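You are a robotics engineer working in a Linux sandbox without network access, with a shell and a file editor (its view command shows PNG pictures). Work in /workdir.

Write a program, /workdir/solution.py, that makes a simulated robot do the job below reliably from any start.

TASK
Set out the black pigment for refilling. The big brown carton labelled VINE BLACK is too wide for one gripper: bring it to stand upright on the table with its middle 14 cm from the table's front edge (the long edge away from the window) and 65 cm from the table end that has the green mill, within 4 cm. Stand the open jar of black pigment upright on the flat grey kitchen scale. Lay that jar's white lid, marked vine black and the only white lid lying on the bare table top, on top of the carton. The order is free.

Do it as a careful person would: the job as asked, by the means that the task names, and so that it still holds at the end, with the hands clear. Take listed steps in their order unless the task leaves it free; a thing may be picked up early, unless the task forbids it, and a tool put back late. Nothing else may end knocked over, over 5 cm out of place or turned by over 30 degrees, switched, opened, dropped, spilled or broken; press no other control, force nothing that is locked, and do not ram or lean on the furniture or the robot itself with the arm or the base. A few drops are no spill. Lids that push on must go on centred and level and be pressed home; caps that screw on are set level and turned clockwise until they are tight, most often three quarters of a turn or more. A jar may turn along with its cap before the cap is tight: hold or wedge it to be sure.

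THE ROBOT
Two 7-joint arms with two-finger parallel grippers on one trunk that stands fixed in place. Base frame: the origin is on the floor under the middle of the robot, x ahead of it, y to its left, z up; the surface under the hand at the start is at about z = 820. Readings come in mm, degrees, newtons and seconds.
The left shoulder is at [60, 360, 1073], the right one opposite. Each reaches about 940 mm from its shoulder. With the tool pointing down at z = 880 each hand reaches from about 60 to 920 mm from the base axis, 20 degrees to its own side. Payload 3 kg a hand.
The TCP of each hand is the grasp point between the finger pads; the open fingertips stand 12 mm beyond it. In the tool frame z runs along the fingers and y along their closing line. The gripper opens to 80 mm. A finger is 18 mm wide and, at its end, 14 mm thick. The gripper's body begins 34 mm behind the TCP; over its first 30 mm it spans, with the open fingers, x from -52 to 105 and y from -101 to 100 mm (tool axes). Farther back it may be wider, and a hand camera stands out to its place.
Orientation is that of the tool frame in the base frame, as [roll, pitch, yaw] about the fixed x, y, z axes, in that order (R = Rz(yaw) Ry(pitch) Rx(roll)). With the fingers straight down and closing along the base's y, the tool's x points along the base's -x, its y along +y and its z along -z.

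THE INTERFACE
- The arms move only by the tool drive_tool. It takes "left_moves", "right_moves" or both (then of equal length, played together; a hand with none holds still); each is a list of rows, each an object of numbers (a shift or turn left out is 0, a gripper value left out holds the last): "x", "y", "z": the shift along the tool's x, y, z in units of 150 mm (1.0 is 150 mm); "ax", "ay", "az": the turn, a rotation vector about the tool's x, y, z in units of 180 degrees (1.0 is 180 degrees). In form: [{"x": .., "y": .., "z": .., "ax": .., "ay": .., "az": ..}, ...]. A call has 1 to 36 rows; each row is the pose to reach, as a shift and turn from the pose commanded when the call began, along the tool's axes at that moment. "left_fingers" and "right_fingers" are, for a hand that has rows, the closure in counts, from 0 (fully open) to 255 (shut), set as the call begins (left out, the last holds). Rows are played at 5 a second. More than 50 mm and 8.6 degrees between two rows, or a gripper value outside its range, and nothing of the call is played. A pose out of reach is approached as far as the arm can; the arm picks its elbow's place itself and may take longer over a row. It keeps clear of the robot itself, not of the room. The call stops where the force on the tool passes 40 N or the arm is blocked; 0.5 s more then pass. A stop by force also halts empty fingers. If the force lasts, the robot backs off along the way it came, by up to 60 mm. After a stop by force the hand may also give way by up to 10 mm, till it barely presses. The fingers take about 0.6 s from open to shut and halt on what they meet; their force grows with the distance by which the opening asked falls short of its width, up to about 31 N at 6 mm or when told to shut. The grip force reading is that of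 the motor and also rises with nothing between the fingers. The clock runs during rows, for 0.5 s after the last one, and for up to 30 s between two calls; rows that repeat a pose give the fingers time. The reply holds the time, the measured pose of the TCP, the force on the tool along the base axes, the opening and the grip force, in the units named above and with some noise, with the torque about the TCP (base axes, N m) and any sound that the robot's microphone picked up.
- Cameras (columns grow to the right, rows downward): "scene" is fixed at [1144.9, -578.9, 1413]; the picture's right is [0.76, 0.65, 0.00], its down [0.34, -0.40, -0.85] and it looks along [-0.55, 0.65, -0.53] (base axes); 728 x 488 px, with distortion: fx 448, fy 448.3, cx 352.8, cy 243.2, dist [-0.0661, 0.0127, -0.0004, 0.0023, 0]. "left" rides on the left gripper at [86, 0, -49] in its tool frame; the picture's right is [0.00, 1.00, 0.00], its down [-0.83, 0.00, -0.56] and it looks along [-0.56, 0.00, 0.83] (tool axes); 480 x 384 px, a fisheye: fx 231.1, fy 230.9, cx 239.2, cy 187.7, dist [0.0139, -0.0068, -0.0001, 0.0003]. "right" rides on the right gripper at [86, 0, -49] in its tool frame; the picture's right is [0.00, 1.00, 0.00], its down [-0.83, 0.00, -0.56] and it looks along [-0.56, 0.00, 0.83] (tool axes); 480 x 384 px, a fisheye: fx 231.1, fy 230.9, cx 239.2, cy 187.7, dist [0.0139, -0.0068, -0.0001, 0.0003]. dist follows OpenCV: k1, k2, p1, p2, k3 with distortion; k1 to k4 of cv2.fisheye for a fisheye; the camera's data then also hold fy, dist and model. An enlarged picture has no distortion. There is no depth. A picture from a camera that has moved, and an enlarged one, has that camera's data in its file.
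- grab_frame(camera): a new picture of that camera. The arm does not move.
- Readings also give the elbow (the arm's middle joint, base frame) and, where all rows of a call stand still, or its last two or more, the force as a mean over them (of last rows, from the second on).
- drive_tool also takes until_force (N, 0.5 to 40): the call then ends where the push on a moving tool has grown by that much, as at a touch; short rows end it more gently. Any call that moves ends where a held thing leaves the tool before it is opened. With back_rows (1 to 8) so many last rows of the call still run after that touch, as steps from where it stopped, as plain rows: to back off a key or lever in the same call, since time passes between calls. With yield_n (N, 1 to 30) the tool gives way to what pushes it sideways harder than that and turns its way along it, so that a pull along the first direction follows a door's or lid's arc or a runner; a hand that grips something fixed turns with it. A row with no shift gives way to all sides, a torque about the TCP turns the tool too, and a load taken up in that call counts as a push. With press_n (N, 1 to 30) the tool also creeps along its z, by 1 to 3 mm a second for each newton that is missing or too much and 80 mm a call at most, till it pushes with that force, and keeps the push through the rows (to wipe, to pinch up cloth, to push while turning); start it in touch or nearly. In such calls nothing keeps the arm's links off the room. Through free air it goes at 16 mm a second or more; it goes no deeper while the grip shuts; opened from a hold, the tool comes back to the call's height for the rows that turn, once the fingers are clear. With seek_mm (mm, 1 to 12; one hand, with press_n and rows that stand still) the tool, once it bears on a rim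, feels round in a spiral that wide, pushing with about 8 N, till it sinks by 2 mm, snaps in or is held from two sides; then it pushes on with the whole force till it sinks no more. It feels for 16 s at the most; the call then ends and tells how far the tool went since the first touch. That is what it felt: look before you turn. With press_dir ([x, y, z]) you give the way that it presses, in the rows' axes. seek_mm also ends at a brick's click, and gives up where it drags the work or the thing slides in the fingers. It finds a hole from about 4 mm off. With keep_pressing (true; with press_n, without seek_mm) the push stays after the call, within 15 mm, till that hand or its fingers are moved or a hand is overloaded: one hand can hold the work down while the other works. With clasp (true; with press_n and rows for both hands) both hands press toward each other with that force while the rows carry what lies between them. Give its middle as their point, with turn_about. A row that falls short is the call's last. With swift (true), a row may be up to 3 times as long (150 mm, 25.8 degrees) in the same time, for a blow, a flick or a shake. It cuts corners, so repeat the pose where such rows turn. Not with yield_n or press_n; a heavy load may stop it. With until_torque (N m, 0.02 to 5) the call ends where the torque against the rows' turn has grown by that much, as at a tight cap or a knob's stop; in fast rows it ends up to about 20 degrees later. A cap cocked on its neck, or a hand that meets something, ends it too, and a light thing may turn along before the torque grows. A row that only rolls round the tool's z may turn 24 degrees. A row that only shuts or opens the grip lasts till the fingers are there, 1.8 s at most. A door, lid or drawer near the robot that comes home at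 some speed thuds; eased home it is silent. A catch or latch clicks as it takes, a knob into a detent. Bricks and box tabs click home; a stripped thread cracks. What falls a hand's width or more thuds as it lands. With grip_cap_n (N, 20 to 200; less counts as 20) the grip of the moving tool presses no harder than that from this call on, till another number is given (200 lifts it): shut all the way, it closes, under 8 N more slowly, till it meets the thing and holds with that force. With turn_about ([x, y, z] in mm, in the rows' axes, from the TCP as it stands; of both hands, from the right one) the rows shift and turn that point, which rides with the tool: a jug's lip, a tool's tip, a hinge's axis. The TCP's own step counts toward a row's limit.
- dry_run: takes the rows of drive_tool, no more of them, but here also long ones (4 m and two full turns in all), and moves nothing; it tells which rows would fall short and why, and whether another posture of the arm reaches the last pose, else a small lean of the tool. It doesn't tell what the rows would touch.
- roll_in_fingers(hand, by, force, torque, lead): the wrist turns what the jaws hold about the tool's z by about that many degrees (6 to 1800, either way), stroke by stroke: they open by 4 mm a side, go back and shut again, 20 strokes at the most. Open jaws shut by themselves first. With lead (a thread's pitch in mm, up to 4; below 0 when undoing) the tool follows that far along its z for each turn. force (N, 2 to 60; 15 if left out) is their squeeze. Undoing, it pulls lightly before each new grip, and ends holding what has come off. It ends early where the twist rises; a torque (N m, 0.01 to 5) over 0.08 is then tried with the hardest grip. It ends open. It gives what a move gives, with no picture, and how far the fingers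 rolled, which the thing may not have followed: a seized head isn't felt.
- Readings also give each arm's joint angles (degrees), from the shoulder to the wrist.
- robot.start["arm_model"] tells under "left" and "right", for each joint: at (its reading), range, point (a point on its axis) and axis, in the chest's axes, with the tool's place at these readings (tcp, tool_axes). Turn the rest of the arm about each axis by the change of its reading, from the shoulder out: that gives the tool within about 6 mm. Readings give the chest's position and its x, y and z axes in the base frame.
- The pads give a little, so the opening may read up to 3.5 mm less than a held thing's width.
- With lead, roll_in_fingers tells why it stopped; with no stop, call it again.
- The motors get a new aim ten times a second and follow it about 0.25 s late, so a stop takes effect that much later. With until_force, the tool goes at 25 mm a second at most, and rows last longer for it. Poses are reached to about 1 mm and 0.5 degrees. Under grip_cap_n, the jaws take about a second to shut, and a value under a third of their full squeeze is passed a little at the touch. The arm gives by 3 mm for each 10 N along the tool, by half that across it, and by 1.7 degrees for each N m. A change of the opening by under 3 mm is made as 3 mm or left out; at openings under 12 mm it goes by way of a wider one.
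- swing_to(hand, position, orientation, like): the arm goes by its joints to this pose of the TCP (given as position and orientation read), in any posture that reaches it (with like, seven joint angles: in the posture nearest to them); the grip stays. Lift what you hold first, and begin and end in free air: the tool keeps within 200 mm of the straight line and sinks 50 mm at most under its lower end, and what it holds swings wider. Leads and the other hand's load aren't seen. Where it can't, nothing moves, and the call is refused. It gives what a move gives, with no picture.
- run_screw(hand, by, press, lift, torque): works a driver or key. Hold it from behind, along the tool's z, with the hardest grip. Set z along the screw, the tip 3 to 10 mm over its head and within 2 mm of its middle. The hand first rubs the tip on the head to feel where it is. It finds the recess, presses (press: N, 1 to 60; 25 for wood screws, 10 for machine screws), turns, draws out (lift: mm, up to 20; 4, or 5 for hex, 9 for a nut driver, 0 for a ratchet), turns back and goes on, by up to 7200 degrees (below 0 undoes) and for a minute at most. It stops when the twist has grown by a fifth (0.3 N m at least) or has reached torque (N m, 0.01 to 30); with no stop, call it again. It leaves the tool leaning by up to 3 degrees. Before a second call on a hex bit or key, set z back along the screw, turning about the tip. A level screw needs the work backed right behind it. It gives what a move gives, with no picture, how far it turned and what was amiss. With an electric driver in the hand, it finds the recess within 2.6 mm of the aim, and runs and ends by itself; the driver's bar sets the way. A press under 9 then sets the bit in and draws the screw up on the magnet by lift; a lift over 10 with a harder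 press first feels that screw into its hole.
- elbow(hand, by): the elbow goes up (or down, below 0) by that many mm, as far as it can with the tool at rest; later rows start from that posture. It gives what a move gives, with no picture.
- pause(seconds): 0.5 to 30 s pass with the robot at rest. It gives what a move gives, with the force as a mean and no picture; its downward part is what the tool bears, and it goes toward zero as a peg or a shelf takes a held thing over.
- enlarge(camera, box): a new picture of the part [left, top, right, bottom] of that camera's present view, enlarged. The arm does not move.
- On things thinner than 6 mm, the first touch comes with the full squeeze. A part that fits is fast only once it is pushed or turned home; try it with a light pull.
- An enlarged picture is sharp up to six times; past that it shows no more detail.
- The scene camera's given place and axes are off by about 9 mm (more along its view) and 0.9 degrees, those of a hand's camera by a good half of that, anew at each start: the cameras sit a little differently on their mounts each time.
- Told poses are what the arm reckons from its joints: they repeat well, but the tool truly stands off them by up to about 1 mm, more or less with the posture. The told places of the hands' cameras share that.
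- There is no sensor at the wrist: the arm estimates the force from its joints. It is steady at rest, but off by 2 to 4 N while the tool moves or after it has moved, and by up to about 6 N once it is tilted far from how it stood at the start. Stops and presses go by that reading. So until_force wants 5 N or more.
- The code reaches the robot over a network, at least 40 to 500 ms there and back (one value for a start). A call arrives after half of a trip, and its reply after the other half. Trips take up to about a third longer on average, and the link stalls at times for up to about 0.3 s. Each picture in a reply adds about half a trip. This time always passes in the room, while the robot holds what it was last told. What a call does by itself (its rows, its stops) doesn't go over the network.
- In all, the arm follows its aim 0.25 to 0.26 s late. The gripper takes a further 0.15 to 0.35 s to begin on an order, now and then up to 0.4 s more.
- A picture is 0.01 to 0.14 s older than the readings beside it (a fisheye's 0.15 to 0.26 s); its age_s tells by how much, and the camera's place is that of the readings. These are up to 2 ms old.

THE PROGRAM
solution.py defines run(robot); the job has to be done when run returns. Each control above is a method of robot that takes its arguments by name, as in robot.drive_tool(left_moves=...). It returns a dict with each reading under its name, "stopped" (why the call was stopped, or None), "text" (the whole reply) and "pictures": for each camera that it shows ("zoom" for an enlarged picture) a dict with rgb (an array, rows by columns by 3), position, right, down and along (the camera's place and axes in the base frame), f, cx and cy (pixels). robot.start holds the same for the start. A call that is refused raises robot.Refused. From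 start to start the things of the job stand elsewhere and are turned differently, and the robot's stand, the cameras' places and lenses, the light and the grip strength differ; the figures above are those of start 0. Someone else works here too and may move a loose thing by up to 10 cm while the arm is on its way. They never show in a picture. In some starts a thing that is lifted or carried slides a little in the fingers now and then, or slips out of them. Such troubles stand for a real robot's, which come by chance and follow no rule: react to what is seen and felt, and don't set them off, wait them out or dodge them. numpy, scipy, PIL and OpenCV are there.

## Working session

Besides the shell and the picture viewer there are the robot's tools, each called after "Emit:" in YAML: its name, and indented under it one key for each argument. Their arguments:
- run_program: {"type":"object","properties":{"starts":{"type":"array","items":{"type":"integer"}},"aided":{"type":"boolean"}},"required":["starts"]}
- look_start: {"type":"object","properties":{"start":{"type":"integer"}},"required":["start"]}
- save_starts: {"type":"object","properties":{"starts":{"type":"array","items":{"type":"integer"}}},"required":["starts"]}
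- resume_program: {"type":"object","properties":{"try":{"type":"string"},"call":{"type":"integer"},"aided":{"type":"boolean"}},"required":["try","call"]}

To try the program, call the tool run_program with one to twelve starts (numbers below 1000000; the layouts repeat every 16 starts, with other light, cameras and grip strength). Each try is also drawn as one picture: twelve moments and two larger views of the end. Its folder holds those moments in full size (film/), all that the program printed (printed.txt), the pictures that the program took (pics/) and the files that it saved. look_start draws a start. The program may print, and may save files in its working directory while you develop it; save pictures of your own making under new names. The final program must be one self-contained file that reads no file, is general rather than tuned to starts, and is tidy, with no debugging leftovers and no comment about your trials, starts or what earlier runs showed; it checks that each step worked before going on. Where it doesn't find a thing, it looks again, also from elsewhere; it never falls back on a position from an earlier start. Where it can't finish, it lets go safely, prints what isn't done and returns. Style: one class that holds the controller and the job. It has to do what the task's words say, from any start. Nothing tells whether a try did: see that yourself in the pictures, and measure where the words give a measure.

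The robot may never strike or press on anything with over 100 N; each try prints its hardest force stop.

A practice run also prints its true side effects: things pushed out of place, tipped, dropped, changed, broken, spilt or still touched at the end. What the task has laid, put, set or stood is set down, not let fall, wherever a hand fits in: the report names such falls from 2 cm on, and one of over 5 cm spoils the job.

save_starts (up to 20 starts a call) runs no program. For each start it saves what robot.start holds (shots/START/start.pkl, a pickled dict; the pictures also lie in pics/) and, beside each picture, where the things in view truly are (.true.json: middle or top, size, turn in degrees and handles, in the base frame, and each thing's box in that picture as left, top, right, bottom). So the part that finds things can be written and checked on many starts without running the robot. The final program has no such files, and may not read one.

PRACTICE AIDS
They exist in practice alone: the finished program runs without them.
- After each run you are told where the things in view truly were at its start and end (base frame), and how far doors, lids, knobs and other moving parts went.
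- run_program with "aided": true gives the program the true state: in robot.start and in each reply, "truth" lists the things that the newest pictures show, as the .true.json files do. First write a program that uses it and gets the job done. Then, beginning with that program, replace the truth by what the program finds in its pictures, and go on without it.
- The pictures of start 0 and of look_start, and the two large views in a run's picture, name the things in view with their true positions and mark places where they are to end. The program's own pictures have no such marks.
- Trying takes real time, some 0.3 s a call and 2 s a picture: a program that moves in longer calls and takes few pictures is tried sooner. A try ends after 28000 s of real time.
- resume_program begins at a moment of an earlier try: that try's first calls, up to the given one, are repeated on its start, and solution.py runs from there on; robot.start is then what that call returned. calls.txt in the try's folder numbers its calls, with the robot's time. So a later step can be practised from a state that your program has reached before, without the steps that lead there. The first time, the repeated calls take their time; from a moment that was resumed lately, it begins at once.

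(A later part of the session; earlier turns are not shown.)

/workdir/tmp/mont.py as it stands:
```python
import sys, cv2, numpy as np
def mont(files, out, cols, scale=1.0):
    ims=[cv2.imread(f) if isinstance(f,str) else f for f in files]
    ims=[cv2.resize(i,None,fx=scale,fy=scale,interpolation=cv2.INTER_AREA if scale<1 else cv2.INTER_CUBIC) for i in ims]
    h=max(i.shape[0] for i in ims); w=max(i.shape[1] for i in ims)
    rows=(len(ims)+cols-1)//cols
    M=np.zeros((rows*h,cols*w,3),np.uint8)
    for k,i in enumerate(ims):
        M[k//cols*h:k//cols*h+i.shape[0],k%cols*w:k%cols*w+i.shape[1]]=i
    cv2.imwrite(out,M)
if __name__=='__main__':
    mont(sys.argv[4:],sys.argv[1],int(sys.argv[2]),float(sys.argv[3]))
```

Emit:
run_program:
  starts: [0,1,2,4,5,11,12,13,14,31]
  aided: true

```text
start 0: the program ran to its end; ended at 16 s after 12 calls; force stops 0; side effects: none; picture: runs/009_start0/film.png
truly, at the start (base frame, mm): stock carton middle [607.0, -27.0, 915.0], turned -132.0 degrees; table front top [555.0, 250.0, 820.0], turned -90.0 degrees; pigment jar middle [767.0, 429.0, 843.0], turned 137.0 degrees; kitchen scale pan top [833.0, -171.0, 838.0], turned -93.0 degrees; jar lid middle [800.0, 10.0, 825.0], turned -90.0 degrees; pigment jar middle [760.0, 213.0, 843.0], turned 85.0 degrees; kitchen scale tare button middle [726.0, -221.0, 839.0], slid to -0.0 (shut 0.0, open 2.0); pigment jar middle [794.0, 260.0, 843.0], turned -70.0 degrees
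truly, at the end (base frame, mm): stock carton middle [607.0, -27.0, 915.0], turned -132.0 degrees; table front top [555.0, 250.0, 820.0], turned -90.0 degrees; pigment jar middle [767.0, 429.0, 843.0], turned 137.0 degrees; kitchen scale pan top [833.0, -171.0, 838.0], turned -93.0 degrees; jar lid middle [800.0, 10.0, 825.0], turned -90.0 degrees; kitchen scale tare button middle [726.0, -221.0, 839.0], slid to -0.0 (shut 0.0, open 2.0); kitchen scale middle [815.0, -170.0, 829.0], turned -93.0 degrees; pigment jar middle [760.0, 213.0, 843.0], turned 85.0 degrees; pigment jar middle [798.0, 171.0, 843.0], turned 170.0 degrees; pigment jar middle [794.0, 260.0, 843.0], turned -70.0 degrees; teaspoon middle [810.0, -315.0, 827.0], turned 2.0 degrees; pigment jar middle [830.0, 217.0, 843.0], turned -110.0 degrees; pigment jar middle [838.0, 132.0, 843.0], turned -50.0 degrees; pigment jar middle [802.0, 321.0, 843.0], turned -170.0 degrees; pigment jar middle [871.0, 178.0, 843.0], turned -70.0 degrees; pigment jar middle [847.0, 278.0, 843.0], turned -80.0 degrees
truly, parts that move: kitchen scale tare button slides from 0 (shut) to 2 (open) mm: -0 at the start, -0 to -0 on the way, -0 at the end

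start 1: the program ran to its end; ended at 19 s after 12 calls; force stops 0; side effects: none; picture: runs/009_start1/film.png
truly, at the start (base frame, mm): stock carton middle [546.0, 235.0, 915.0], turned 29.0 degrees; table front top [505.0, 200.0, 820.0], turned -90.0 degrees; pigment jar middle [701.0, 248.0, 843.0], turned -35.0 degrees; kitchen scale pan top [783.0, -221.0, 838.0], turned -93.0 degrees; jar lid middle [750.0, -40.0, 825.0], turned -90.0 degrees; kitchen scale tare button middle [676.0, -270.0, 839.0], slid to -0.0 (shut 0.0, open 2.0); kitchen scale middle [765.0, -220.0, 829.0], turned -93.0 degrees; teaspoon middle [760.0, -365.0, 827.0], turned 2.0 degrees; pigment jar middle [752.0, 271.0, 843.0], turned -170.0 degrees; mortar middle [750.0, -500.0, 865.0], turned -90.0 degrees
truly, at the end (base frame, mm): stock carton middle [546.0, 235.0, 915.0], turned 29.0 degrees; table front top [505.0, 200.0, 820.0], turned -90.0 degrees; pigment jar middle [701.0, 248.0, 843.0], turned -35.0 degrees; kitchen scale pan top [783.0, -221.0, 838.0], turned -93.0 degrees; jar lid middle [750.0, -40.0, 825.0], turned -90.0 degrees; kitchen scale middle [765.0, -220.0, 829.0], turned -93.0 degrees; pigment jar middle [710.0, 163.0, 843.0], turned 85.0 degrees; kitchen scale tare button middle [676.0, -270.0, 839.0], slid to -0.0 (shut 0.0, open 2.0); pigment jar middle [748.0, 121.0, 843.0], turned 170.0 degrees; pigment jar middle [744.0, 210.0, 843.0], turned -70.0 degrees; pigment jar middle [780.0, 167.0, 843.0], turned -110.0 degrees; pigment jar middle [752.0, 271.0, 843.0], turned -170.0 degrees; pigment jar middle [788.0, 82.0, 843.0], turned -50.0 degrees; pigment jar middle [797.0, 228.0, 843.0], turned -80.0 degrees; pigment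 jar middle [821.0, 128.0, 843.0], turned -70.0 degrees; pigment jar middle [835.0, 183.0, 843.0], turned -150.0 degrees
truly, parts that move: kitchen scale tare button slides from 0 (shut) to 2 (open) mm: -0 at the start, -0 to -0 on the way, -0 at the end; mill crank turns from 0 (shut) to 360 (open) degrees: 0 at the start, 0 to 0 on the way, 0 at the end

start 2: the program ran to its end; ended at 15 s after 12 calls; force stops 0; side effects: none; picture: runs/009_start2/film.png
truly, at the start (base frame, mm): stock carton middle [555.0, 122.0, 915.0], turned -125.0 degrees; table front top [505.0, 250.0, 820.0], turned -90.0 degrees; pigment jar middle [729.0, 465.0, 843.0], turned 18.0 degrees; kitchen scale pan top [783.0, -171.0, 838.0], turned -93.0 degrees; jar lid middle [750.0, 10.0, 825.0], turned -90.0 degrees; kitchen scale tare button middle [676.0, -221.0, 839.0], slid to -0.0 (shut 0.0, open 2.0); pigment jar middle [710.0, 213.0, 843.0], turned 85.0 degrees; pigment jar middle [744.0, 260.0, 843.0], turned -70.0 degrees; pigment jar middle [752.0, 321.0, 843.0], turned -170.0 degrees
truly, at the end (base frame, mm): stock carton middle [555.0, 122.0, 915.0], turned -125.0 degrees; table front top [505.0, 250.0, 820.0], turned -90.0 degrees; pigment jar middle [729.0, 465.0, 843.0], turned 18.0 degrees; kitchen scale pan top [783.0, -171.0, 838.0], turned -93.0 degrees; jar lid middle [750.0, 10.0, 825.0], turned -90.0 degrees; kitchen scale tare button middle [676.0, -221.0, 839.0], slid to -0.0 (shut 0.0, open 2.0); kitchen scale middle [765.0, -170.0, 829.0], turned -93.0 degrees; pigment jar middle [710.0, 213.0, 843.0], turned 85.0 degrees; pigment jar middle [748.0, 171.0, 843.0], turned 170.0 degrees; pigment jar middle [744.0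, 260.0, 843.0], turned -70.0 degrees; pigment jar middle [780.0, 217.0, 843.0], turned -110.0 degrees; pigment jar middle [788.0, 132.0, 843.0], turned -50.0 degrees; teaspoon middle [760.0, -315.0, 827.0], turned 2.0 degrees; pigment jar middle [821.0, 178.0, 843.0], turned -70.0 degrees; pigment jar middle [752.0, 321.0, 843.0], turned -170.0 degrees; pigment jar middle [797.0, 278.0, 843.0], turned -80.0 degrees
truly, parts that move: kitchen scale tare button slides from 0 (shut) to 2 (open) mm: -0 at the start, -0 to -0 on the way, -0 at the end

start 4: the program ran to its end; ended at 14 s after 12 calls; force stops 0; side effects: none; picture: runs/009_start4/film.png
truly, at the start (base frame, mm): stock carton middle [520.0, 218.0, 915.0], turned -91.0 degrees; table front top [505.0, 250.0, 820.0], turned -90.0 degrees; pigment jar middle [877.0, 426.0, 843.0], turned 104.0 degrees; kitchen scale pan top [783.0, -171.0, 838.0], turned -93.0 degrees; jar lid middle [750.0, 10.0, 825.0], turned -90.0 degrees; kitchen scale tare button middle [676.0, -221.0, 839.0], slid to -0.0 (shut 0.0, open 2.0); pigment jar middle [710.0, 213.0, 843.0], turned 85.0 degrees; pigment jar middle [744.0, 260.0, 843.0], turned -70.0 degrees
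truly, at the end (base frame, mm): stock carton middle [520.0, 218.0, 915.0], turned -91.0 degrees; table front top [505.0, 250.0, 820.0], turned -90.0 degrees; pigment jar middle [877.0, 426.0, 843.0], turned 104.0 degrees; kitchen scale pan top [783.0, -171.0, 838.0], turned -93.0 degrees; jar lid middle [750.0, 10.0, 825.0], turned -90.0 degrees; kitchen scale tare button middle [676.0, -221.0, 839.0], slid to -0.0 (shut 0.0, open 2.0); kitchen scale middle [765.0, -170.0, 829.0], turned -93.0 degrees; pigment jar middle [710.0, 213.0, 843.0], turned 85.0 degrees; pigment jar middle [748.0, 171.0, 843.0], turned 170.0 degrees; pigment jar middle [744.0, 260.0, 843.0], turned -70.0 degrees; pigment jar middle [788.0, 132.0, 843.0], turned -50.0 degrees; pigment jar middle [780.0, 217.0, 843.0], turned -110.0 degrees; teaspoon middle [760.0, -315.0, 827.0], turned 2.0 degrees; pigment jar middle [821.0, 178.0, 843.0], turned -70.0 degrees; pigment jar middle [797.0, 278.0, 843.0], turned -80.0 degrees; pigment jar middle [752.0, 321.0, 843.0], turned -170.0 degrees
truly, parts that move: kitchen scale tare button slides from 0 (shut) to 2 (open) mm: -0 at the start, -0 to -0 on the way, -0 at the end; mill crank turns from 0 (shut) to 360 (open) degrees: 0 at the start, 0 to 0 on the way, 0 at the end

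start 5: the program ran to its end; ended at 17 s after 12 calls; force stops 0; side effects: none; picture: runs/009_start5/film.png
truly, at the start (base frame, mm): stock carton middle [553.0, 85.0, 915.0], turned -12.0 degrees; table front top [455.0, 250.0, 820.0], turned -90.0 degrees; pigment jar middle [733.0, 421.0, 843.0], turned -128.0 degrees; kitchen scale pan top [733.0, -171.0, 838.0], turned -93.0 degrees; jar lid middle [700.0, 10.0, 825.0], turned -90.0 degrees; pigment jar middle [660.0, 213.0, 843.0], turned 85.0 degrees; pigment jar middle [694.0, 260.0, 843.0], turned -70.0 degrees; kitchen scale tare button middle [626.0, -221.0, 839.0], slid to -0.0 (shut 0.0, open 2.0); pigment jar middle [702.0, 321.0, 843.0], turned -170.0 degrees; pigment jar middle [698.0, 171.0, 843.0], turned 170.0 degrees; kitchen scale middle [715.0, -170.0, 829.0], turned -93.0 degrees; pigment jar middle [730.0, 217.0, 843.0], turned -110.0 degrees; pigment jar middle [747.0, 278.0, 843.0], turned -80.0 degrees; pigment jar middle [758.0, 336.0, 843.0], turned 170.0 degrees; pigment jar middle [738.0, 132.0, 843.0], turned -50.0 degrees
truly, at the end (base frame, mm): stock carton middle [553.0, 85.0, 915.0], turned -12.0 degrees; table front top [455.0, 250.0, 820.0], turned -90.0 degrees; pigment jar middle [733.0, 421.0, 843.0], turned -128.0 degrees; kitchen scale pan top [733.0, -171.0, 838.0], turned -93.0 degrees; jar lid middle [700.0, 10.0, 825.0], turned -90.0 degrees; kitchen scale middle [715.0, -170.0, 829.0], turned -93.0 degrees; pigment jar middle [660.0, 213.0, 843.0], turned 85.0 degrees; pigment jar middle [698.0, 171.0, 843.0], turned 170.0 degrees; kitchen scale tare button middle [626.0, -221.0, 839.0], slid to -0.0 (shut 0.0, open 2.0);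 pigment jar middle [738.0, 132.0, 843.0], turned -50.0 degrees; pigment jar middle [730.0, 217.0, 843.0], turned -110.0 degrees; pigment jar middle [694.0, 260.0, 843.0], turned -70.0 degrees; pigment jar middle [771.0, 178.0, 843.0], turned -70.0 degrees; teaspoon middle [710.0, -315.0, 827.0], turned 2.0 degrees; pigment jar middle [747.0, 278.0, 843.0], turned -80.0 degrees; pigment jar middle [785.0, 233.0, 843.0], turned -150.0 degrees
truly, parts that move: kitchen scale tare button slides from 0 (shut) to 2 (open) mm: -0 at the start, -0 to -0 on the way, -0 at the end; mill crank turns from 0 (shut) to 360 (open) degrees: 0 at the start, 0 to 0 on the way, 0 at the end

start 11: the program ran to its end; ended at 14 s after 12 calls; force stops 0; side effects: none; picture: runs/009_start11/film.png
truly, at the start (base frame, mm): stock carton middle [589.0, 308.0, 915.0], turned 102.0 degrees; table front top [555.0, 300.0, 820.0], turned -90.0 degrees; pigment jar middle [770.0, 464.0, 843.0], turned -16.0 degrees; kitchen scale pan top [833.0, -121.0, 838.0], turned -93.0 degrees; jar lid middle [800.0, 60.0, 825.0], turned -90.0 degrees; kitchen scale tare button middle [726.0, -171.0, 839.0], slid to -0.0 (shut 0.0, open 2.0); kitchen scale middle [815.0, -120.0, 829.0], turned -93.0 degrees; teaspoon middle [810.0, -265.0, 827.0], turned 2.0 degrees; mortar middle [800.0, -400.0, 865.0], turned -90.0 degrees
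truly, at the end (base frame, mm): stock carton middle [589.0, 308.0, 915.0], turned 102.0 degrees; pigment jar middle [770.0, 464.0, 843.0], turned -16.0 degrees; kitchen scale pan top [833.0, -121.0, 838.0], turned -93.0 degrees; jar lid middle [800.0, 60.0, 825.0], turned -90.0 degrees; kitchen scale tare button middle [726.0, -171.0, 839.0], slid to -0.0 (shut 0.0, open 2.0); kitchen scale middle [815.0, -120.0, 829.0], turned -93.0 degrees; teaspoon middle [810.0, -265.0, 827.0], turned 2.0 degrees; pigment jar middle [760.0, 263.0, 843.0], turned 85.0 degrees; pigment jar middle [798.0, 221.0, 843.0], turned 170.0 degrees; mortar middle [800.0, -400.0, 865.0], turned -90.0 degrees; pigment jar middle [838.0, 182.0, 843.0], turned -50.0 degrees; pigment jar middle [794.0, 310.0, 843.0], turned -70.0 degrees; pigment jar middle [830.0, 267.0, 843.0], turned -110.0 degrees; pigment jar middle [871.0, 228.0, 843.0], turned -70.0 degrees; pigment jar middle [902.0, 181.0, 843.0], turned 10.0 degrees; pigment jar middle [802.0, 371.0, 843.0], turned -170.0 degrees
truly, parts that move: kitchen scale tare button slides from 0 (shut) to 2 (open) mm: -0 at the start, -0 to -0 on the way, -0 at the end

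start 12: the program ran to its end; ended at 18 s after 12 calls; force stops 0; side effects: none; picture: runs/009_start12/film.png
truly, at the start (base frame, mm): stock carton middle [606.0, 87.0, 915.0], turned 123.0 degrees; table front top [505.0, 300.0, 820.0], turned -90.0 degrees; pigment jar middle [681.0, 462.0, 843.0], turned 93.0 degrees; kitchen scale pan top [783.0, -121.0, 838.0], turned -93.0 degrees; jar lid middle [750.0, 60.0, 825.0], turned -90.0 degrees; kitchen scale tare button middle [676.0, -171.0, 839.0], slid to -0.0 (shut 0.0, open 2.0)
truly, at the end (base frame, mm): stock carton middle [606.0, 87.0, 915.0], turned 123.0 degrees; table front top [505.0, 300.0, 820.0], turned -90.0 degrees; pigment jar middle [681.0, 462.0, 843.0], turned 93.0 degrees; kitchen scale pan top [783.0, -121.0, 838.0], turned -93.0 degrees; jar lid middle [750.0, 60.0, 825.0], turned -90.0 degrees; kitchen scale tare button middle [676.0, -171.0, 839.0], slid to -0.0 (shut 0.0, open 2.0); kitchen scale middle [765.0, -120.0, 829.0], turned -93.0 degrees; teaspoon middle [760.0, -265.0, 827.0], turned 2.0 degrees; pigment jar middle [748.0, 221.0, 843.0], turned 170.0 degrees; pigment jar middle [710.0, 263.0, 843.0], turned 85.0 degrees; pigment jar middle [788.0, 182.0, 843.0], turned -50.0 degrees; pigment jar middle [780.0, 267.0, 843.0], turned -110.0 degrees; pigment jar middle [744.0, 310.0, 843.0], turned -70.0 degrees; mortar middle [750.0, -400.0, 865.0], turned -90.0 degrees; pigment jar middle [821.0, 228.0, 843.0], turned -70.0 degrees; pigment jar middle [852.0, 181.0, 843.0], turned 10.0 degrees
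truly, parts that move: kitchen scale tare button slides from 0 (shut) to 2 (open) mm: -0 at the start, -0 to -0 on the way, -0 at the end

start 13: the program ran to its end; ended at 17 s after 12 calls; force stops 0; side effects: none; picture: runs/009_start13/film.png
truly, at the start (base frame, mm): stock carton middle [504.0, 70.0, 915.0], turned 157.0 degrees; table front top [505.0, 300.0, 820.0], turned -90.0 degrees; pigment jar middle [676.0, 473.0, 843.0], turned 138.0 degrees; kitchen scale pan top [783.0, -121.0, 838.0], turned -93.0 degrees; jar lid middle [750.0, 60.0, 825.0], turned -90.0 degrees; kitchen scale tare button middle [676.0, -171.0, 839.0], slid to -0.0 (shut 0.0, open 2.0); kitchen scale middle [765.0, -120.0, 829.0], turned -93.0 degrees; pigment jar middle [710.0, 263.0, 843.0], turned 85.0 degrees; teaspoon middle [760.0, -265.0, 827.0], turned 2.0 degrees; pigment jar middle [744.0, 310.0, 843.0], turned -70.0 degrees
truly, at the end (base frame, mm): stock carton middle [504.0, 70.0, 915.0], turned 157.0 degrees; table front top [505.0, 300.0, 820.0], turned -90.0 degrees; pigment jar middle [676.0, 473.0, 843.0], turned 138.0 degrees; kitchen scale pan top [783.0, -121.0, 838.0], turned -93.0 degrees; jar lid middle [750.0, 60.0, 825.0], turned -90.0 degrees; kitchen scale tare button middle [676.0, -171.0, 839.0], slid to -0.0 (shut 0.0, open 2.0); kitchen scale middle [765.0, -120.0, 829.0], turned -93.0 degrees; teaspoon middle [760.0, -265.0, 827.0], turned 2.0 degrees; pigment jar middle [748.0, 221.0, 843.0], turned 170.0 degrees; pigment jar middle [710.0, 263.0, 843.0], turned 85.0 degrees; pigment jar middle [788.0, 182.0, 843.0], turned -50.0 degrees; pigment jar middle [780.0, 267.0, 843.0], turned -110.0 degrees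; mortar middle [750.0, -400.0, 865.0], turned -90.0 degrees; pigment jar middle [744.0, 310.0, 843.0], turned -70.0 degrees; pigment jar middle [821.0, 228.0, 843.0], turned -70.0 degrees; pigment jar middle [852.0, 181.0, 843.0], turned 10.0 degrees
truly, parts that move: kitchen scale tare button slides from 0 (shut) to 2 (open) mm: -0 at the start, -0 to -0 on the way, -0 at the end

start 14: the program ran to its end; ended at 14 s after 12 calls; force stops 0; side effects: none; picture: runs/009_start14/film.png
truly, at the start (base frame, mm): stock carton middle [557.0, 56.0, 915.0], turned -30.0 degrees; table front top [505.0, 300.0, 820.0], turned -90.0 degrees; pigment jar middle [743.0, 478.0, 843.0], turned 150.0 degrees; kitchen scale pan top [783.0, -121.0, 838.0], turned -93.0 degrees; jar lid middle [750.0, 60.0, 825.0], turned -90.0 degrees; kitchen scale tare button middle [676.0, -171.0, 839.0], slid to -0.0 (shut 0.0, open 2.0); kitchen scale middle [765.0, -120.0, 829.0], turned -93.0 degrees; mortar middle [750.0, -400.0, 865.0], turned -90.0 degrees; teaspoon middle [760.0, -265.0, 827.0], turned 2.0 degrees; pigment jar middle [710.0, 263.0, 843.0], turned 85.0 degrees; pigment jar middle [744.0, 310.0, 843.0], turned -70.0 degrees; pigment jar middle [748.0, 221.0, 843.0], turned 170.0 degrees; pigment jar middle [752.0, 371.0, 843.0], turned -170.0 degrees; mill crank middle [876.0, -560.0, 1049.0], turned to 0.0 degrees (shut 0.0, open 360.0); pigment jar middle [780.0, 267.0, 843.0], turned -110.0 degrees
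truly, at the end (base frame, mm): stock carton middle [557.0, 56.0, 915.0], turned -30.0 degrees; table front top [505.0, 300.0, 820.0], turned -90.0 degrees; pigment jar middle [743.0, 478.0, 843.0], turned 150.0 degrees; kitchen scale pan top [783.0, -121.0, 838.0], turned -93.0 degrees; jar lid middle [750.0, 60.0, 825.0], turned -90.0 degrees; kitchen scale tare button middle [676.0, -171.0, 839.0], slid to -0.0 (shut 0.0, open 2.0); kitchen scale middle [765.0, -120.0, 829.0], turned -93.0 degrees; teaspoon middle [760.0, -265.0, 827.0], turned 2.0 degrees; pigment jar middle [748.0, 221.0, 843.0], turned 170.0 degrees; pigment jar middle [710.0, 263.0, 843.0], turned 85.0 degrees; pigment jar middle [788.0, 182.0, 843.0], turned -50.0 degrees; pigment jar middle [780.0, 267.0, 843.0], turned -110.0 degrees; pigment jar middle [744.0, 310.0, 843.0], turned -70.0 degrees; mortar middle [750.0, -400.0, 865.0], turned -90.0 degrees; pigment jar middle [821.0, 228.0, 843.0], turned -70.0 degrees; pigment jar middle [852.0, 181.0, 843.0], turned 10.0 degrees
truly, parts that move: kitchen scale tare button slides from 0 (shut) to 2 (open) mm: -0 at the start, -0 to -0 on the way, -0 at the end; mill crank turns from 0 (shut) to 360 (open) degrees: 0 at the start, 0 to 0 on the way, 0 at the end

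start 31: the program ran to its end; ended at 14 s after 12 calls; force stops 0; side effects: none; picture: runs/009_start31/film.png
truly, at the start (base frame, mm): stock carton middle [560.0, 174.0, 915.0], turned 25.0 degrees; table front top [505.0, 250.0, 820.0], turned -90.0 degrees; pigment jar middle [674.0, 364.0, 843.0], turned 1.0 degrees; kitchen scale pan top [783.0, -171.0, 838.0], turned -93.0 degrees; jar lid middle [750.0, 10.0, 825.0], turned -90.0 degrees; kitchen scale tare button middle [676.0, -221.0, 839.0], slid to -0.0 (shut 0.0, open 2.0); kitchen scale middle [765.0, -170.0, 829.0], turned -93.0 degrees; pigment jar middle [752.0, 321.0, 843.0], turned -170.0 degrees; pigment jar middle [710.0, 213.0, 843.0], turned 85.0 degrees; pigment jar middle [744.0, 260.0, 843.0], turned -70.0 degrees; teaspoon middle [760.0, -315.0, 827.0], turned 2.0 degrees; pigment jar middle [797.0, 278.0, 843.0], turned -80.0 degrees; pigment jar middle [808.0, 336.0, 843.0], turned 170.0 degrees; pigment jar middle [780.0, 217.0, 843.0], turned -110.0 degrees; pigment jar middle [748.0, 171.0, 843.0], turned 170.0 degrees
truly, at the end (base frame, mm): stock carton middle [560.0, 174.0, 915.0], turned 25.0 degrees; table front top [505.0, 250.0, 820.0], turned -90.0 degrees; pigment jar middle [674.0, 364.0, 843.0], turned 1.0 degrees; kitchen scale pan top [783.0, -171.0, 838.0], turned -93.0 degrees; jar lid middle [750.0, 10.0, 825.0], turned -90.0 degrees; kitchen scale tare button middle [676.0, -221.0, 839.0], slid to -0.0 (shut 0.0, open 2.0); kitchen scale middle [765.0, -170.0, 829.0], turned -93.0 degrees; pigment jar middle [710.0, 213.0, 843.0], turned 85.0 degrees; pigment jar middle [748.0, 171.0, 843.0], turned 170.0 degrees; pigment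 jar middle [744.0, 260.0, 843.0], turned -70.0 degrees; pigment jar middle [788.0, 132.0, 843.0], turned -50.0 degrees; pigment jar middle [780.0, 217.0, 843.0], turned -110.0 degrees; teaspoon middle [760.0, -315.0, 827.0], turned 2.0 degrees; pigment jar middle [821.0, 178.0, 843.0], turned -70.0 degrees; pigment jar middle [797.0, 278.0, 843.0], turned -80.0 degrees; pigment jar middle [752.0, 321.0, 843.0], turned -170.0 degrees
truly, parts that move: kitchen scale tare button slides from 0 (shut) to 2 (open) mm: -0 at the start, -0 to -0 on the way, -0 at the end; mill crank turns from 0 (shut) to 360 (open) degrees: 0 at the start, 0 to 0 on the way, 0 at the end
```

```bash
cd /workdir; cat > dev/a_head.py <<'E'
"""Sets out the black pigment: carton to its place, jar onto the scale, lid onto the carton.

Lengths are in mm and angles in degrees, in the base frame unless said otherwise.
"""
from itertools import combinations, product
from types import SimpleNamespace

import cv2
import numpy as np
from scipy import ndimage, sparse
from scipy.optimize import least_squares
from scipy.sparse.csgraph import dijkstra
from scipy.spatial.transform import Rotation

HANDS = ("left", "right")
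UP = np.array([0.0, 0.0, 1.0])
TOOL_DOWN = np.diag([-1.0, 1.0, -1.0])
TABLE_Z = 820.0

FROM_FRONT, FROM_END = 140.0, 650.0
CARTON = np.array([130.0, 100.0, 190.0])
SCALE = np.array([220.0, 170.0, 18.0])
JAR_RADIUS, JAR_HEIGHT = 27.5, 47.0
LID_RADIUS, LID_HEIGHT = 28.0, 10.0

# The part of the room that is mapped: least x, least y, greatest x, greatest y.
WORKSPACE = (150.0, -1050.0, 1110.0, 750.0)
MAP_STEP = 2.0


E
cat > dev/b_geom.py <<'E'
# ---------------------------------------------------------------- geometry

def turn(axis, angle):
    return Rotation.from_euler(axis, angle, degrees=True).as_matrix()


def tool_axes(yaw, lean):
    """Fingers down, leaning toward the heading yaw; the camera is on the side opposite to that heading."""
    return turn("z", yaw) @ turn("y", -lean) @ TOOL_DOWN


def heading(angle):
    return np.array([np.cos(np.radians(angle)), np.sin(np.radians(angle))])


def bearing(vector):
    return float(np.degrees(np.arctan2(vector[1], vector[0])))


def wrap(angle, period=360.0):
    return (angle + period / 2) % period - period / 2


def length(vectors):
    return np.linalg.norm(vectors, axis=-1)


def at_height(xy, z):
    xy = np.asarray(xy, float)[..., :2]
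    return np.concatenate([xy, np.broadcast_to(z, xy.shape[:-1])[..., None]], axis=-1)


def square(centre, half):
    return centre[0] - half, centre[1] - half, centre[0] + half, centre[1] + half


def grid(area, step):
    """The xy of the cells of an area; rows run along x and columns along y."""
    xs, ys = (area[k] + step * np.arange(int(round((area[k + 2] - area[k]) / step)) + 1) for k in (0, 1))
    return np.stack(np.meshgrid(xs, ys, indexing="ij"), axis=-1)


# ---------------------------------------------------------------- hand cameras

def project(view, points):
    """Pixels of points in a fisheye view."""
    local = (points - view.position) @ view.axes
    radial = np.hypot(local[..., 0], local[..., 1]) + 1e-9
    theta = np.minimum(np.arctan2(radial, local[..., 2]), 1.6)
    bent = theta * np.polyval([*view.dist[::-1], 1.0], theta ** 2)
    return local[..., :2] * (bent / radial)[..., None] * view.focal + view.centre


def camera_rays(view, pixels):
    """Directions of pixels in the camera's own axes."""
    flat = (np.asarray(pixels, float) - view.centre) / view.focal
    bent = length(flat) + 1e-9
    theta = bent
    for _ in range(5):
        theta = bent / np.polyval([*view.dist[::-1], 1.0], theta ** 2)
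    return at_height(flat * (np.sin(theta) / bent)[..., None], np.cos(theta))


def hit_level(origin, rays, z):
    """The xy at which rays come down to the height z."""
    reach = (z - origin[..., 2]) / np.minimum(rays[..., 2], -1e-3)
    return origin[..., :2] + rays[..., :2] * reach[..., None]


def back_project(view, pixels, z):
    return hit_level(view.position, camera_rays(view, pixels) @ view.axes.T, z)


def mount_camera(view, error):
    """Sets a view's pose from the told one and the mount's error (shift and turn in the camera's axes)."""
    view.position = view.told_position + view.told_axes @ error[:3]
    view.axes = view.told_axes @ Rotation.from_rotvec(error[3:], degrees=True).as_matrix()


def make_view(hand, picture, tcp, axes, opening, error):
    """A hand camera's picture with its pose and a mask of the pixels that the gripper leaves free."""
    view = SimpleNamespace(
        hand=hand, rgb=np.asarray(picture["rgb"], np.float32), dist=np.array(picture["dist"][:4], float),
        focal=np.array([picture["f"], picture["fy"]]), centre=np.array([picture["cx"], picture["cy"]]),
        told_position=np.array(picture["position"], float),
        told_axes=np.column_stack([picture["right"], picture["down"], picture["along"]]))
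    mount_camera(view, error)
    rays = camera_rays(view, np.indices(view.rgb.shape[:2])[::-1].transpose(1, 2, 0))
    in_tool = rays @ view.axes.T @ axes
    free = (rays[..., 2] > np.cos(np.radians(59))) & (in_tool[..., 2] > -0.36 * in_tool[..., 0])
    view.free = free.astype(np.uint8)
    for side, (thickness, near, far) in product((-1, 1), ((19, -8, 16), (32, -40, 0))):
        corners = np.array(list(product((-13, 13), side * (opening / 2 + np.array([-4, thickness])), (near, far))))
        outline = cv2.convexHull(project(view, tcp + corners @ axes.T).astype(np.int32))
        cv2.fillConvexPoly(view.free, outline, 0)
    return view


def sample(view, points, image=None):
    """What a view shows at a two-dimensional array of points, and where it shows anything."""
    pixels = project(view, points).astype(np.float32)
    values = cv2.remap(view.rgb if image is None else image, pixels, None, cv2.INTER_LINEAR)
    return values, cv2.remap(view.free, pixels, None, cv2.INTER_NEAREST) > 0


def steepness(view, points):
    """Cosine of the angle between the vertical and the line of sight to each point."""
    sight = view.position - points
    return sight[..., 2] / length(sight)


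def blur(image, sigma):
    return cv2.GaussianBlur(np.asarray(image, np.float32), (0, 0), sigma)


E
cat > dev/c_table.py <<'E'
# ---------------------------------------------------------------- the table

def table_grain(view, z):
    """A view's fine texture laid out on the workspace at the height z, and where it can be trusted."""
    points = at_height(grid(WORKSPACE, MAP_STEP), z)
    shade, seen = sample(view, points, np.log(blur(view.rgb.mean(axis=2), 0.6) + 12))
    seen = ndimage.binary_erosion(seen & (steepness(view, points) > 0.55), iterations=3)
    return (blur(shade, 0.8) - blur(shade, 2.2)) * seen, seen


def match_grain(first, second, patch=9, search=11, stride=16):
    """Pairs of places at which two laid-out views show the same bit of table."""
    reach = patch + search
    usable = ndimage.minimum_filter(first[1], 2 * patch + 1, mode="constant")
    usable &= ndimage.minimum_filter(second[1], 2 * reach + 1, mode="constant")
    pairs = []
    for i, j in np.argwhere(usable[::stride, ::stride]) * stride:
        score = cv2.matchTemplate(second[0][i - reach:i + reach + 1, j - reach:j + reach + 1],
                                  first[0][i - patch:i + patch + 1, j - patch:j + patch + 1], cv2.TM_CCOEFF_NORMED)
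        a, b = np.unravel_index(score.argmax(), score.shape)
        if score[a, b] < 0.7 or not (0 < a < 2 * search and 0 < b < 2 * search):
            continue
        fine = [(lo - hi) / (2 * (lo - 2 * mid + hi) - 1e-9) for lo, mid, hi in
                (score[a - 1:a + 2, b], score[a, b - 1:b + 2])]
        pairs.append([[i, j], [i + a - search + fine[0], j + b - search + fine[1]]])
    return np.reshape(pairs, (-1, 2, 2)) * MAP_STEP + WORKSPACE[:2]


def calibrate(views, z):
    """The mount errors of both hand cameras and the table's height that make the views agree on the table."""
    grains = [table_grain(view, z) for view in views]
    links = []
    for a, b in combinations(range(len(views)), 2):
        pairs = match_grain(grains[a], grains[b])
        if len(pairs):
            links.append([(views[k], camera_rays(views[k], project(views[k], at_height(pairs[:, side], z))))
                          for side, k in enumerate((a, b))])
    spread = np.array([4.0, 4.0, 4.0, 0.5, 0.5, 0.5] * 2 + [3.0])

    def misfit(unknown):
        for view in views:
            mount_camera(view, unknown[:6] if view.hand == "left" else unknown[6:12])
        gaps = [np.subtract(*(hit_level(view.position, rays @ view.axes.T, TABLE_Z + unknown[12])
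                              for view, rays in link)).ravel() for link in links]
        return np.concatenate(gaps + [unknown / spread])

    best = least_squares(misfit, np.zeros(13), loss="soft_l1", x_scale=spread).x
    best = least_squares(misfit, best, loss="cauchy", f_scale=0.8, x_scale=spread).x
    misfit(best)
    return {"left": best[:6], "right": best[6:12]}, TABLE_Z + best[12]


def table_agreement(views, z):
    """For each cell of the workspace, how well two views agree there: near 1 on bare table, NaN where unseen."""
    grains = [table_grain(view, z) for view in views]
    power = [blur(grain ** 2, 3.0) + 1e-4 for grain, _ in grains]
    best = np.full((2,) + power[0].shape, -1.0, np.float32)
    for a, b in combinations(range(len(views)), 2):
        if length(views[a].position - views[b].position) < 70:
            continue
        score = blur(grains[a][0] * grains[b][0], 3.0) * 2 / (power[a] + power[b])
        score[~(grains[a][1] & grains[b][1])] = -1
        best[1] = np.maximum(best[1], np.minimum(best[0], score))
        best[0] = np.maximum(best[0], score)
    agreement = np.where(best[1] > -1, best.mean(axis=0), best[0])
    return np.where(best[0] > -1, agreement, np.nan)


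E
cat > dev/load.py <<'E'
import glob, pickle, json, time, sys
for _f in sorted(glob.glob('/workdir/dev/[a-h]_*.py')): exec(compile(open(_f).read(),_f,'exec'))
sys.path.insert(0,'/workdir/tmp')
from mont import mont
np.set_printoptions(precision=2,suppress=True,linewidth=200)
def mk(h,pic,st,err=np.zeros(6)):
    return make_view(h,pic,np.array(st[h+'_position']),Rotation.from_euler('xyz',st[h+'_orientation'],degrees=True).as_matrix(),st[h+'_width'],err)
def load(d):
    L=pickle.load(open(d+'/views.pkl','rb')); s=L[0]
    V=[mk(h,s['pictures'][h],s) for h in HANDS]+[mk(r['cam'],r['pictures'][r['cam']],r['state']) for r in L[1:] if 'state' in r]
    T={}
    for t in s['truth']: T.setdefault(t['name'],t)
    return V,T
DIRS=sorted(glob.glob('/workdir/runs/009_*'))+['/workdir/runs/008_start7']
def cached():
    return pickle.load(open('/workdir/tmp/cal.pkl','rb'))
def bgr(a): return np.clip(a,0,255).astype(np.uint8)[...,::-1].copy()
E
cat > tmp/t1.py <<'E'
exec(open('/workdir/dev/load.py').read())
out=[];ims=[]
for d in DIRS:
    V,T=load(d); t=time.time()
    e,z=calibrate(V,820.); t1=time.time()-t; e2,z2=calibrate(V,z)
    print(d[-7:],e['left'],e['right'],'%.2f'%z,'| change',np.abs(e2['left']-e['left']).max().round(2),np.abs(e2['right']-e['right']).max().round(2),'%.2f'%z2,'%.1fs'%t1)
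    A=table_agreement(V,z2); out.append((d[-7:],V,T,z2,A,e2))
    ims.append(bgr(np.repeat(np.nan_to_num(A,nan=0.2)[...,None],3,2)*255))
pickle.dump(out,open('/workdir/tmp/cal.pkl','wb'))
mont([ims[i] for i in (0,1,4,8)],'/workdir/tmp/m.png',2,0.9)
E
python3 tmp/t1.py
```

```text
_start0 [ 2.13  2.21 -2.48 -0.41 -0.13 -0.19] [  0.45   0.64 -10.55   0.54   0.12  -0.12] 820.02 | change 0.04 0.11 819.87 1.0s
_start1 [ 1.25 -6.21 -5.18 -0.29  0.11  0.29] [ 3.59  0.74 -4.84  0.45  0.06 -0.39] 820.23 | change 0.07 0.04 820.25 0.9s
start11 [ 5.    2.1  -6.3   0.75 -0.06  0.24] [-2.29 -2.06  7.93  0.22  0.28 -0.02] 819.43 | change 0.1 0.04 819.44 0.9s
start12 [ -1.84   4.17 -15.37  -0.2   -0.1    0.16] [-5.3   2.78 -7.64  0.32  0.27  0.42] 820.00 | change 0.46 0.12 819.82 0.9s
start13 [-3.07 -3.23 -6.36 -0.11  0.28  0.59] [ 1.86 -1.21  0.93  0.26  0.1   0.01] 819.44 | change 0.06 0.04 819.44 1.0s
start14 [ 0.9  -2.   -3.47 -0.12  0.07  0.32] [-0.77  5.71  6.22  0.33 -0.18 -0.13] 819.58 | change 0.05 0.05 819.61 0.9s
_start2 [ 1.2  -0.75  9.87 -0.29  0.46  0.27] [-0.88 -2.31  1.17 -0.32  0.23  0.04] 819.35 | change 0.12 0.02 819.37 0.9s
start31 [ 0.84  2.57 12.65 -0.12 -0.35 -0.05] [ 1.31  4.61 -4.35  0.26  0.4   0.23] 819.58 | change 0.06 0.09 819.59 0.9s
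_start4 [ 4.23 -3.12 -6.61 -0.26  0.16  0.1 ] [ 1.2  -5.17  5.96  0.29  0.53 -0.29] 819.40 | change 0.08 0.08 819.47 0.9s
_start5 [ 3.87  3.25 -4.81 -0.3  -0.45 -0.33] [ 2.17  5.07  0.41  0.12  0.12 -0.04] 819.54 | change 0.06 0.02 819.54 0.9s
_start7 [-0.43 -5.84 -4.22 -0.25  0.13  0.67] [-5.84  4.28 -2.57  0.57  0.1   0.27] 819.73 | change 0.1 0.01 819.75 0.8s
```

View /workdir/tmp/m.png

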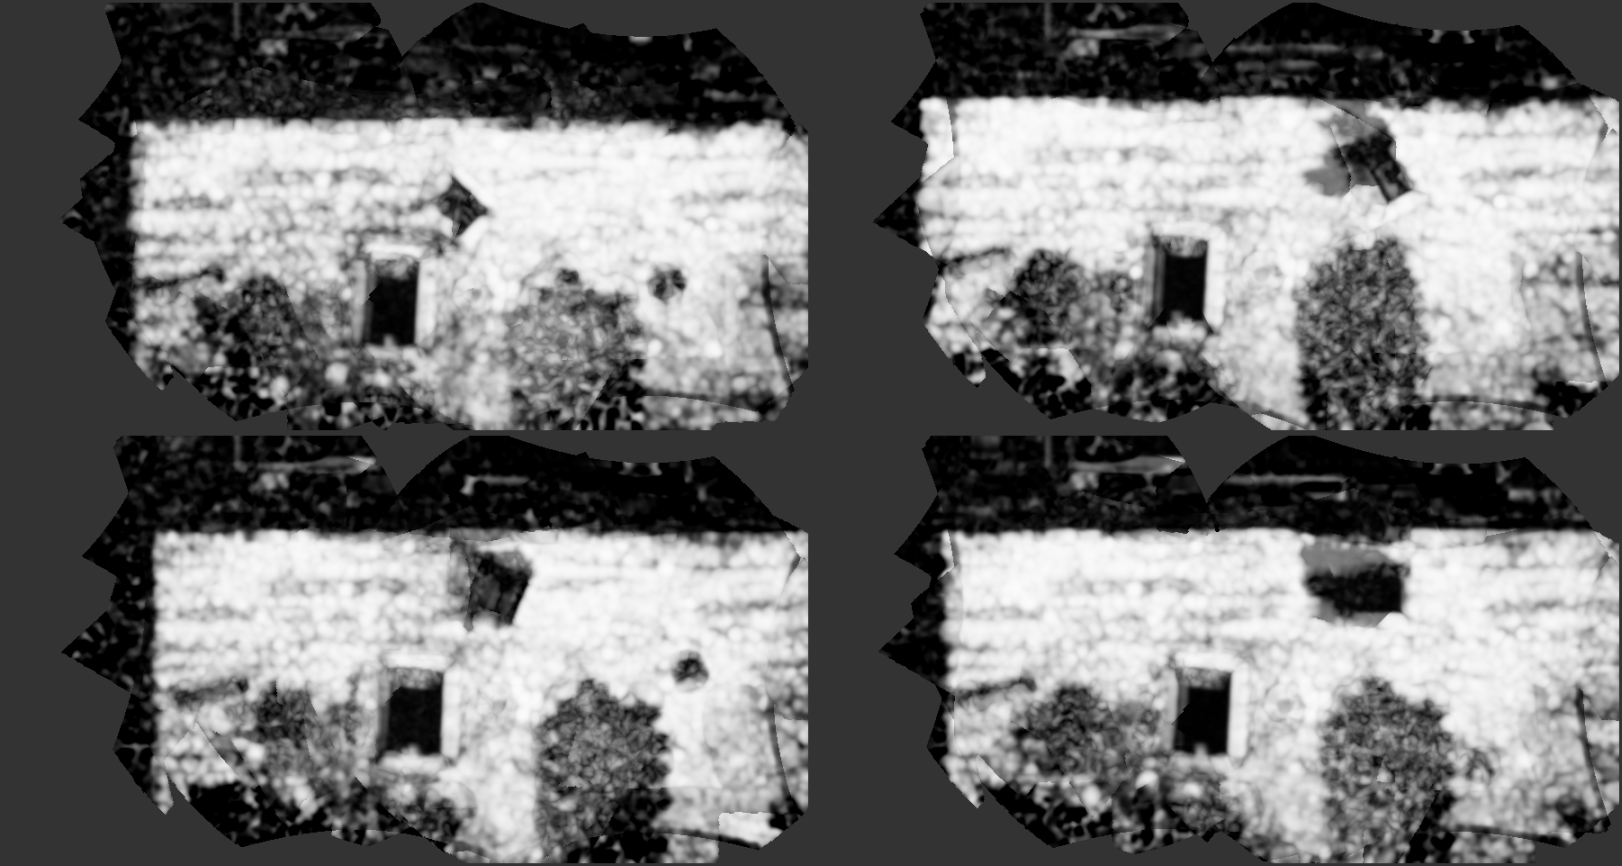

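```bash
cd /workdir; cat > tmp/t2.py <<'E'
exec(open('/workdir/dev/load.py').read())
ims=[]
C=cached()
for name,V,T,z,A,e in [C[1],C[8]]:
    for h in (47,38,30):
        P=at_height(grid((630,60,950,490),0.8),z+h)
        acc=0;w=0
        for v in V:
            im,seen=sample(v,P); k=seen*np.clip(steepness(v,P)-0.7,0,1)
            if not k.any(): continue
            im=im/np.median(sample(v,at_height(grid(square(v.position,150),4),z))[0].mean(2))*70
            acc=acc+np.log(im+8)*k[...,None]; w=w+k
        ims.append(bgr(np.exp(acc/(w[...,None]+1e-6))-8))
mont(ims,'/workdir/tmp/m.png',3,1)
E
python3 tmp/t2.py 2>&1 | tail -3
```

```text
(no output)
```

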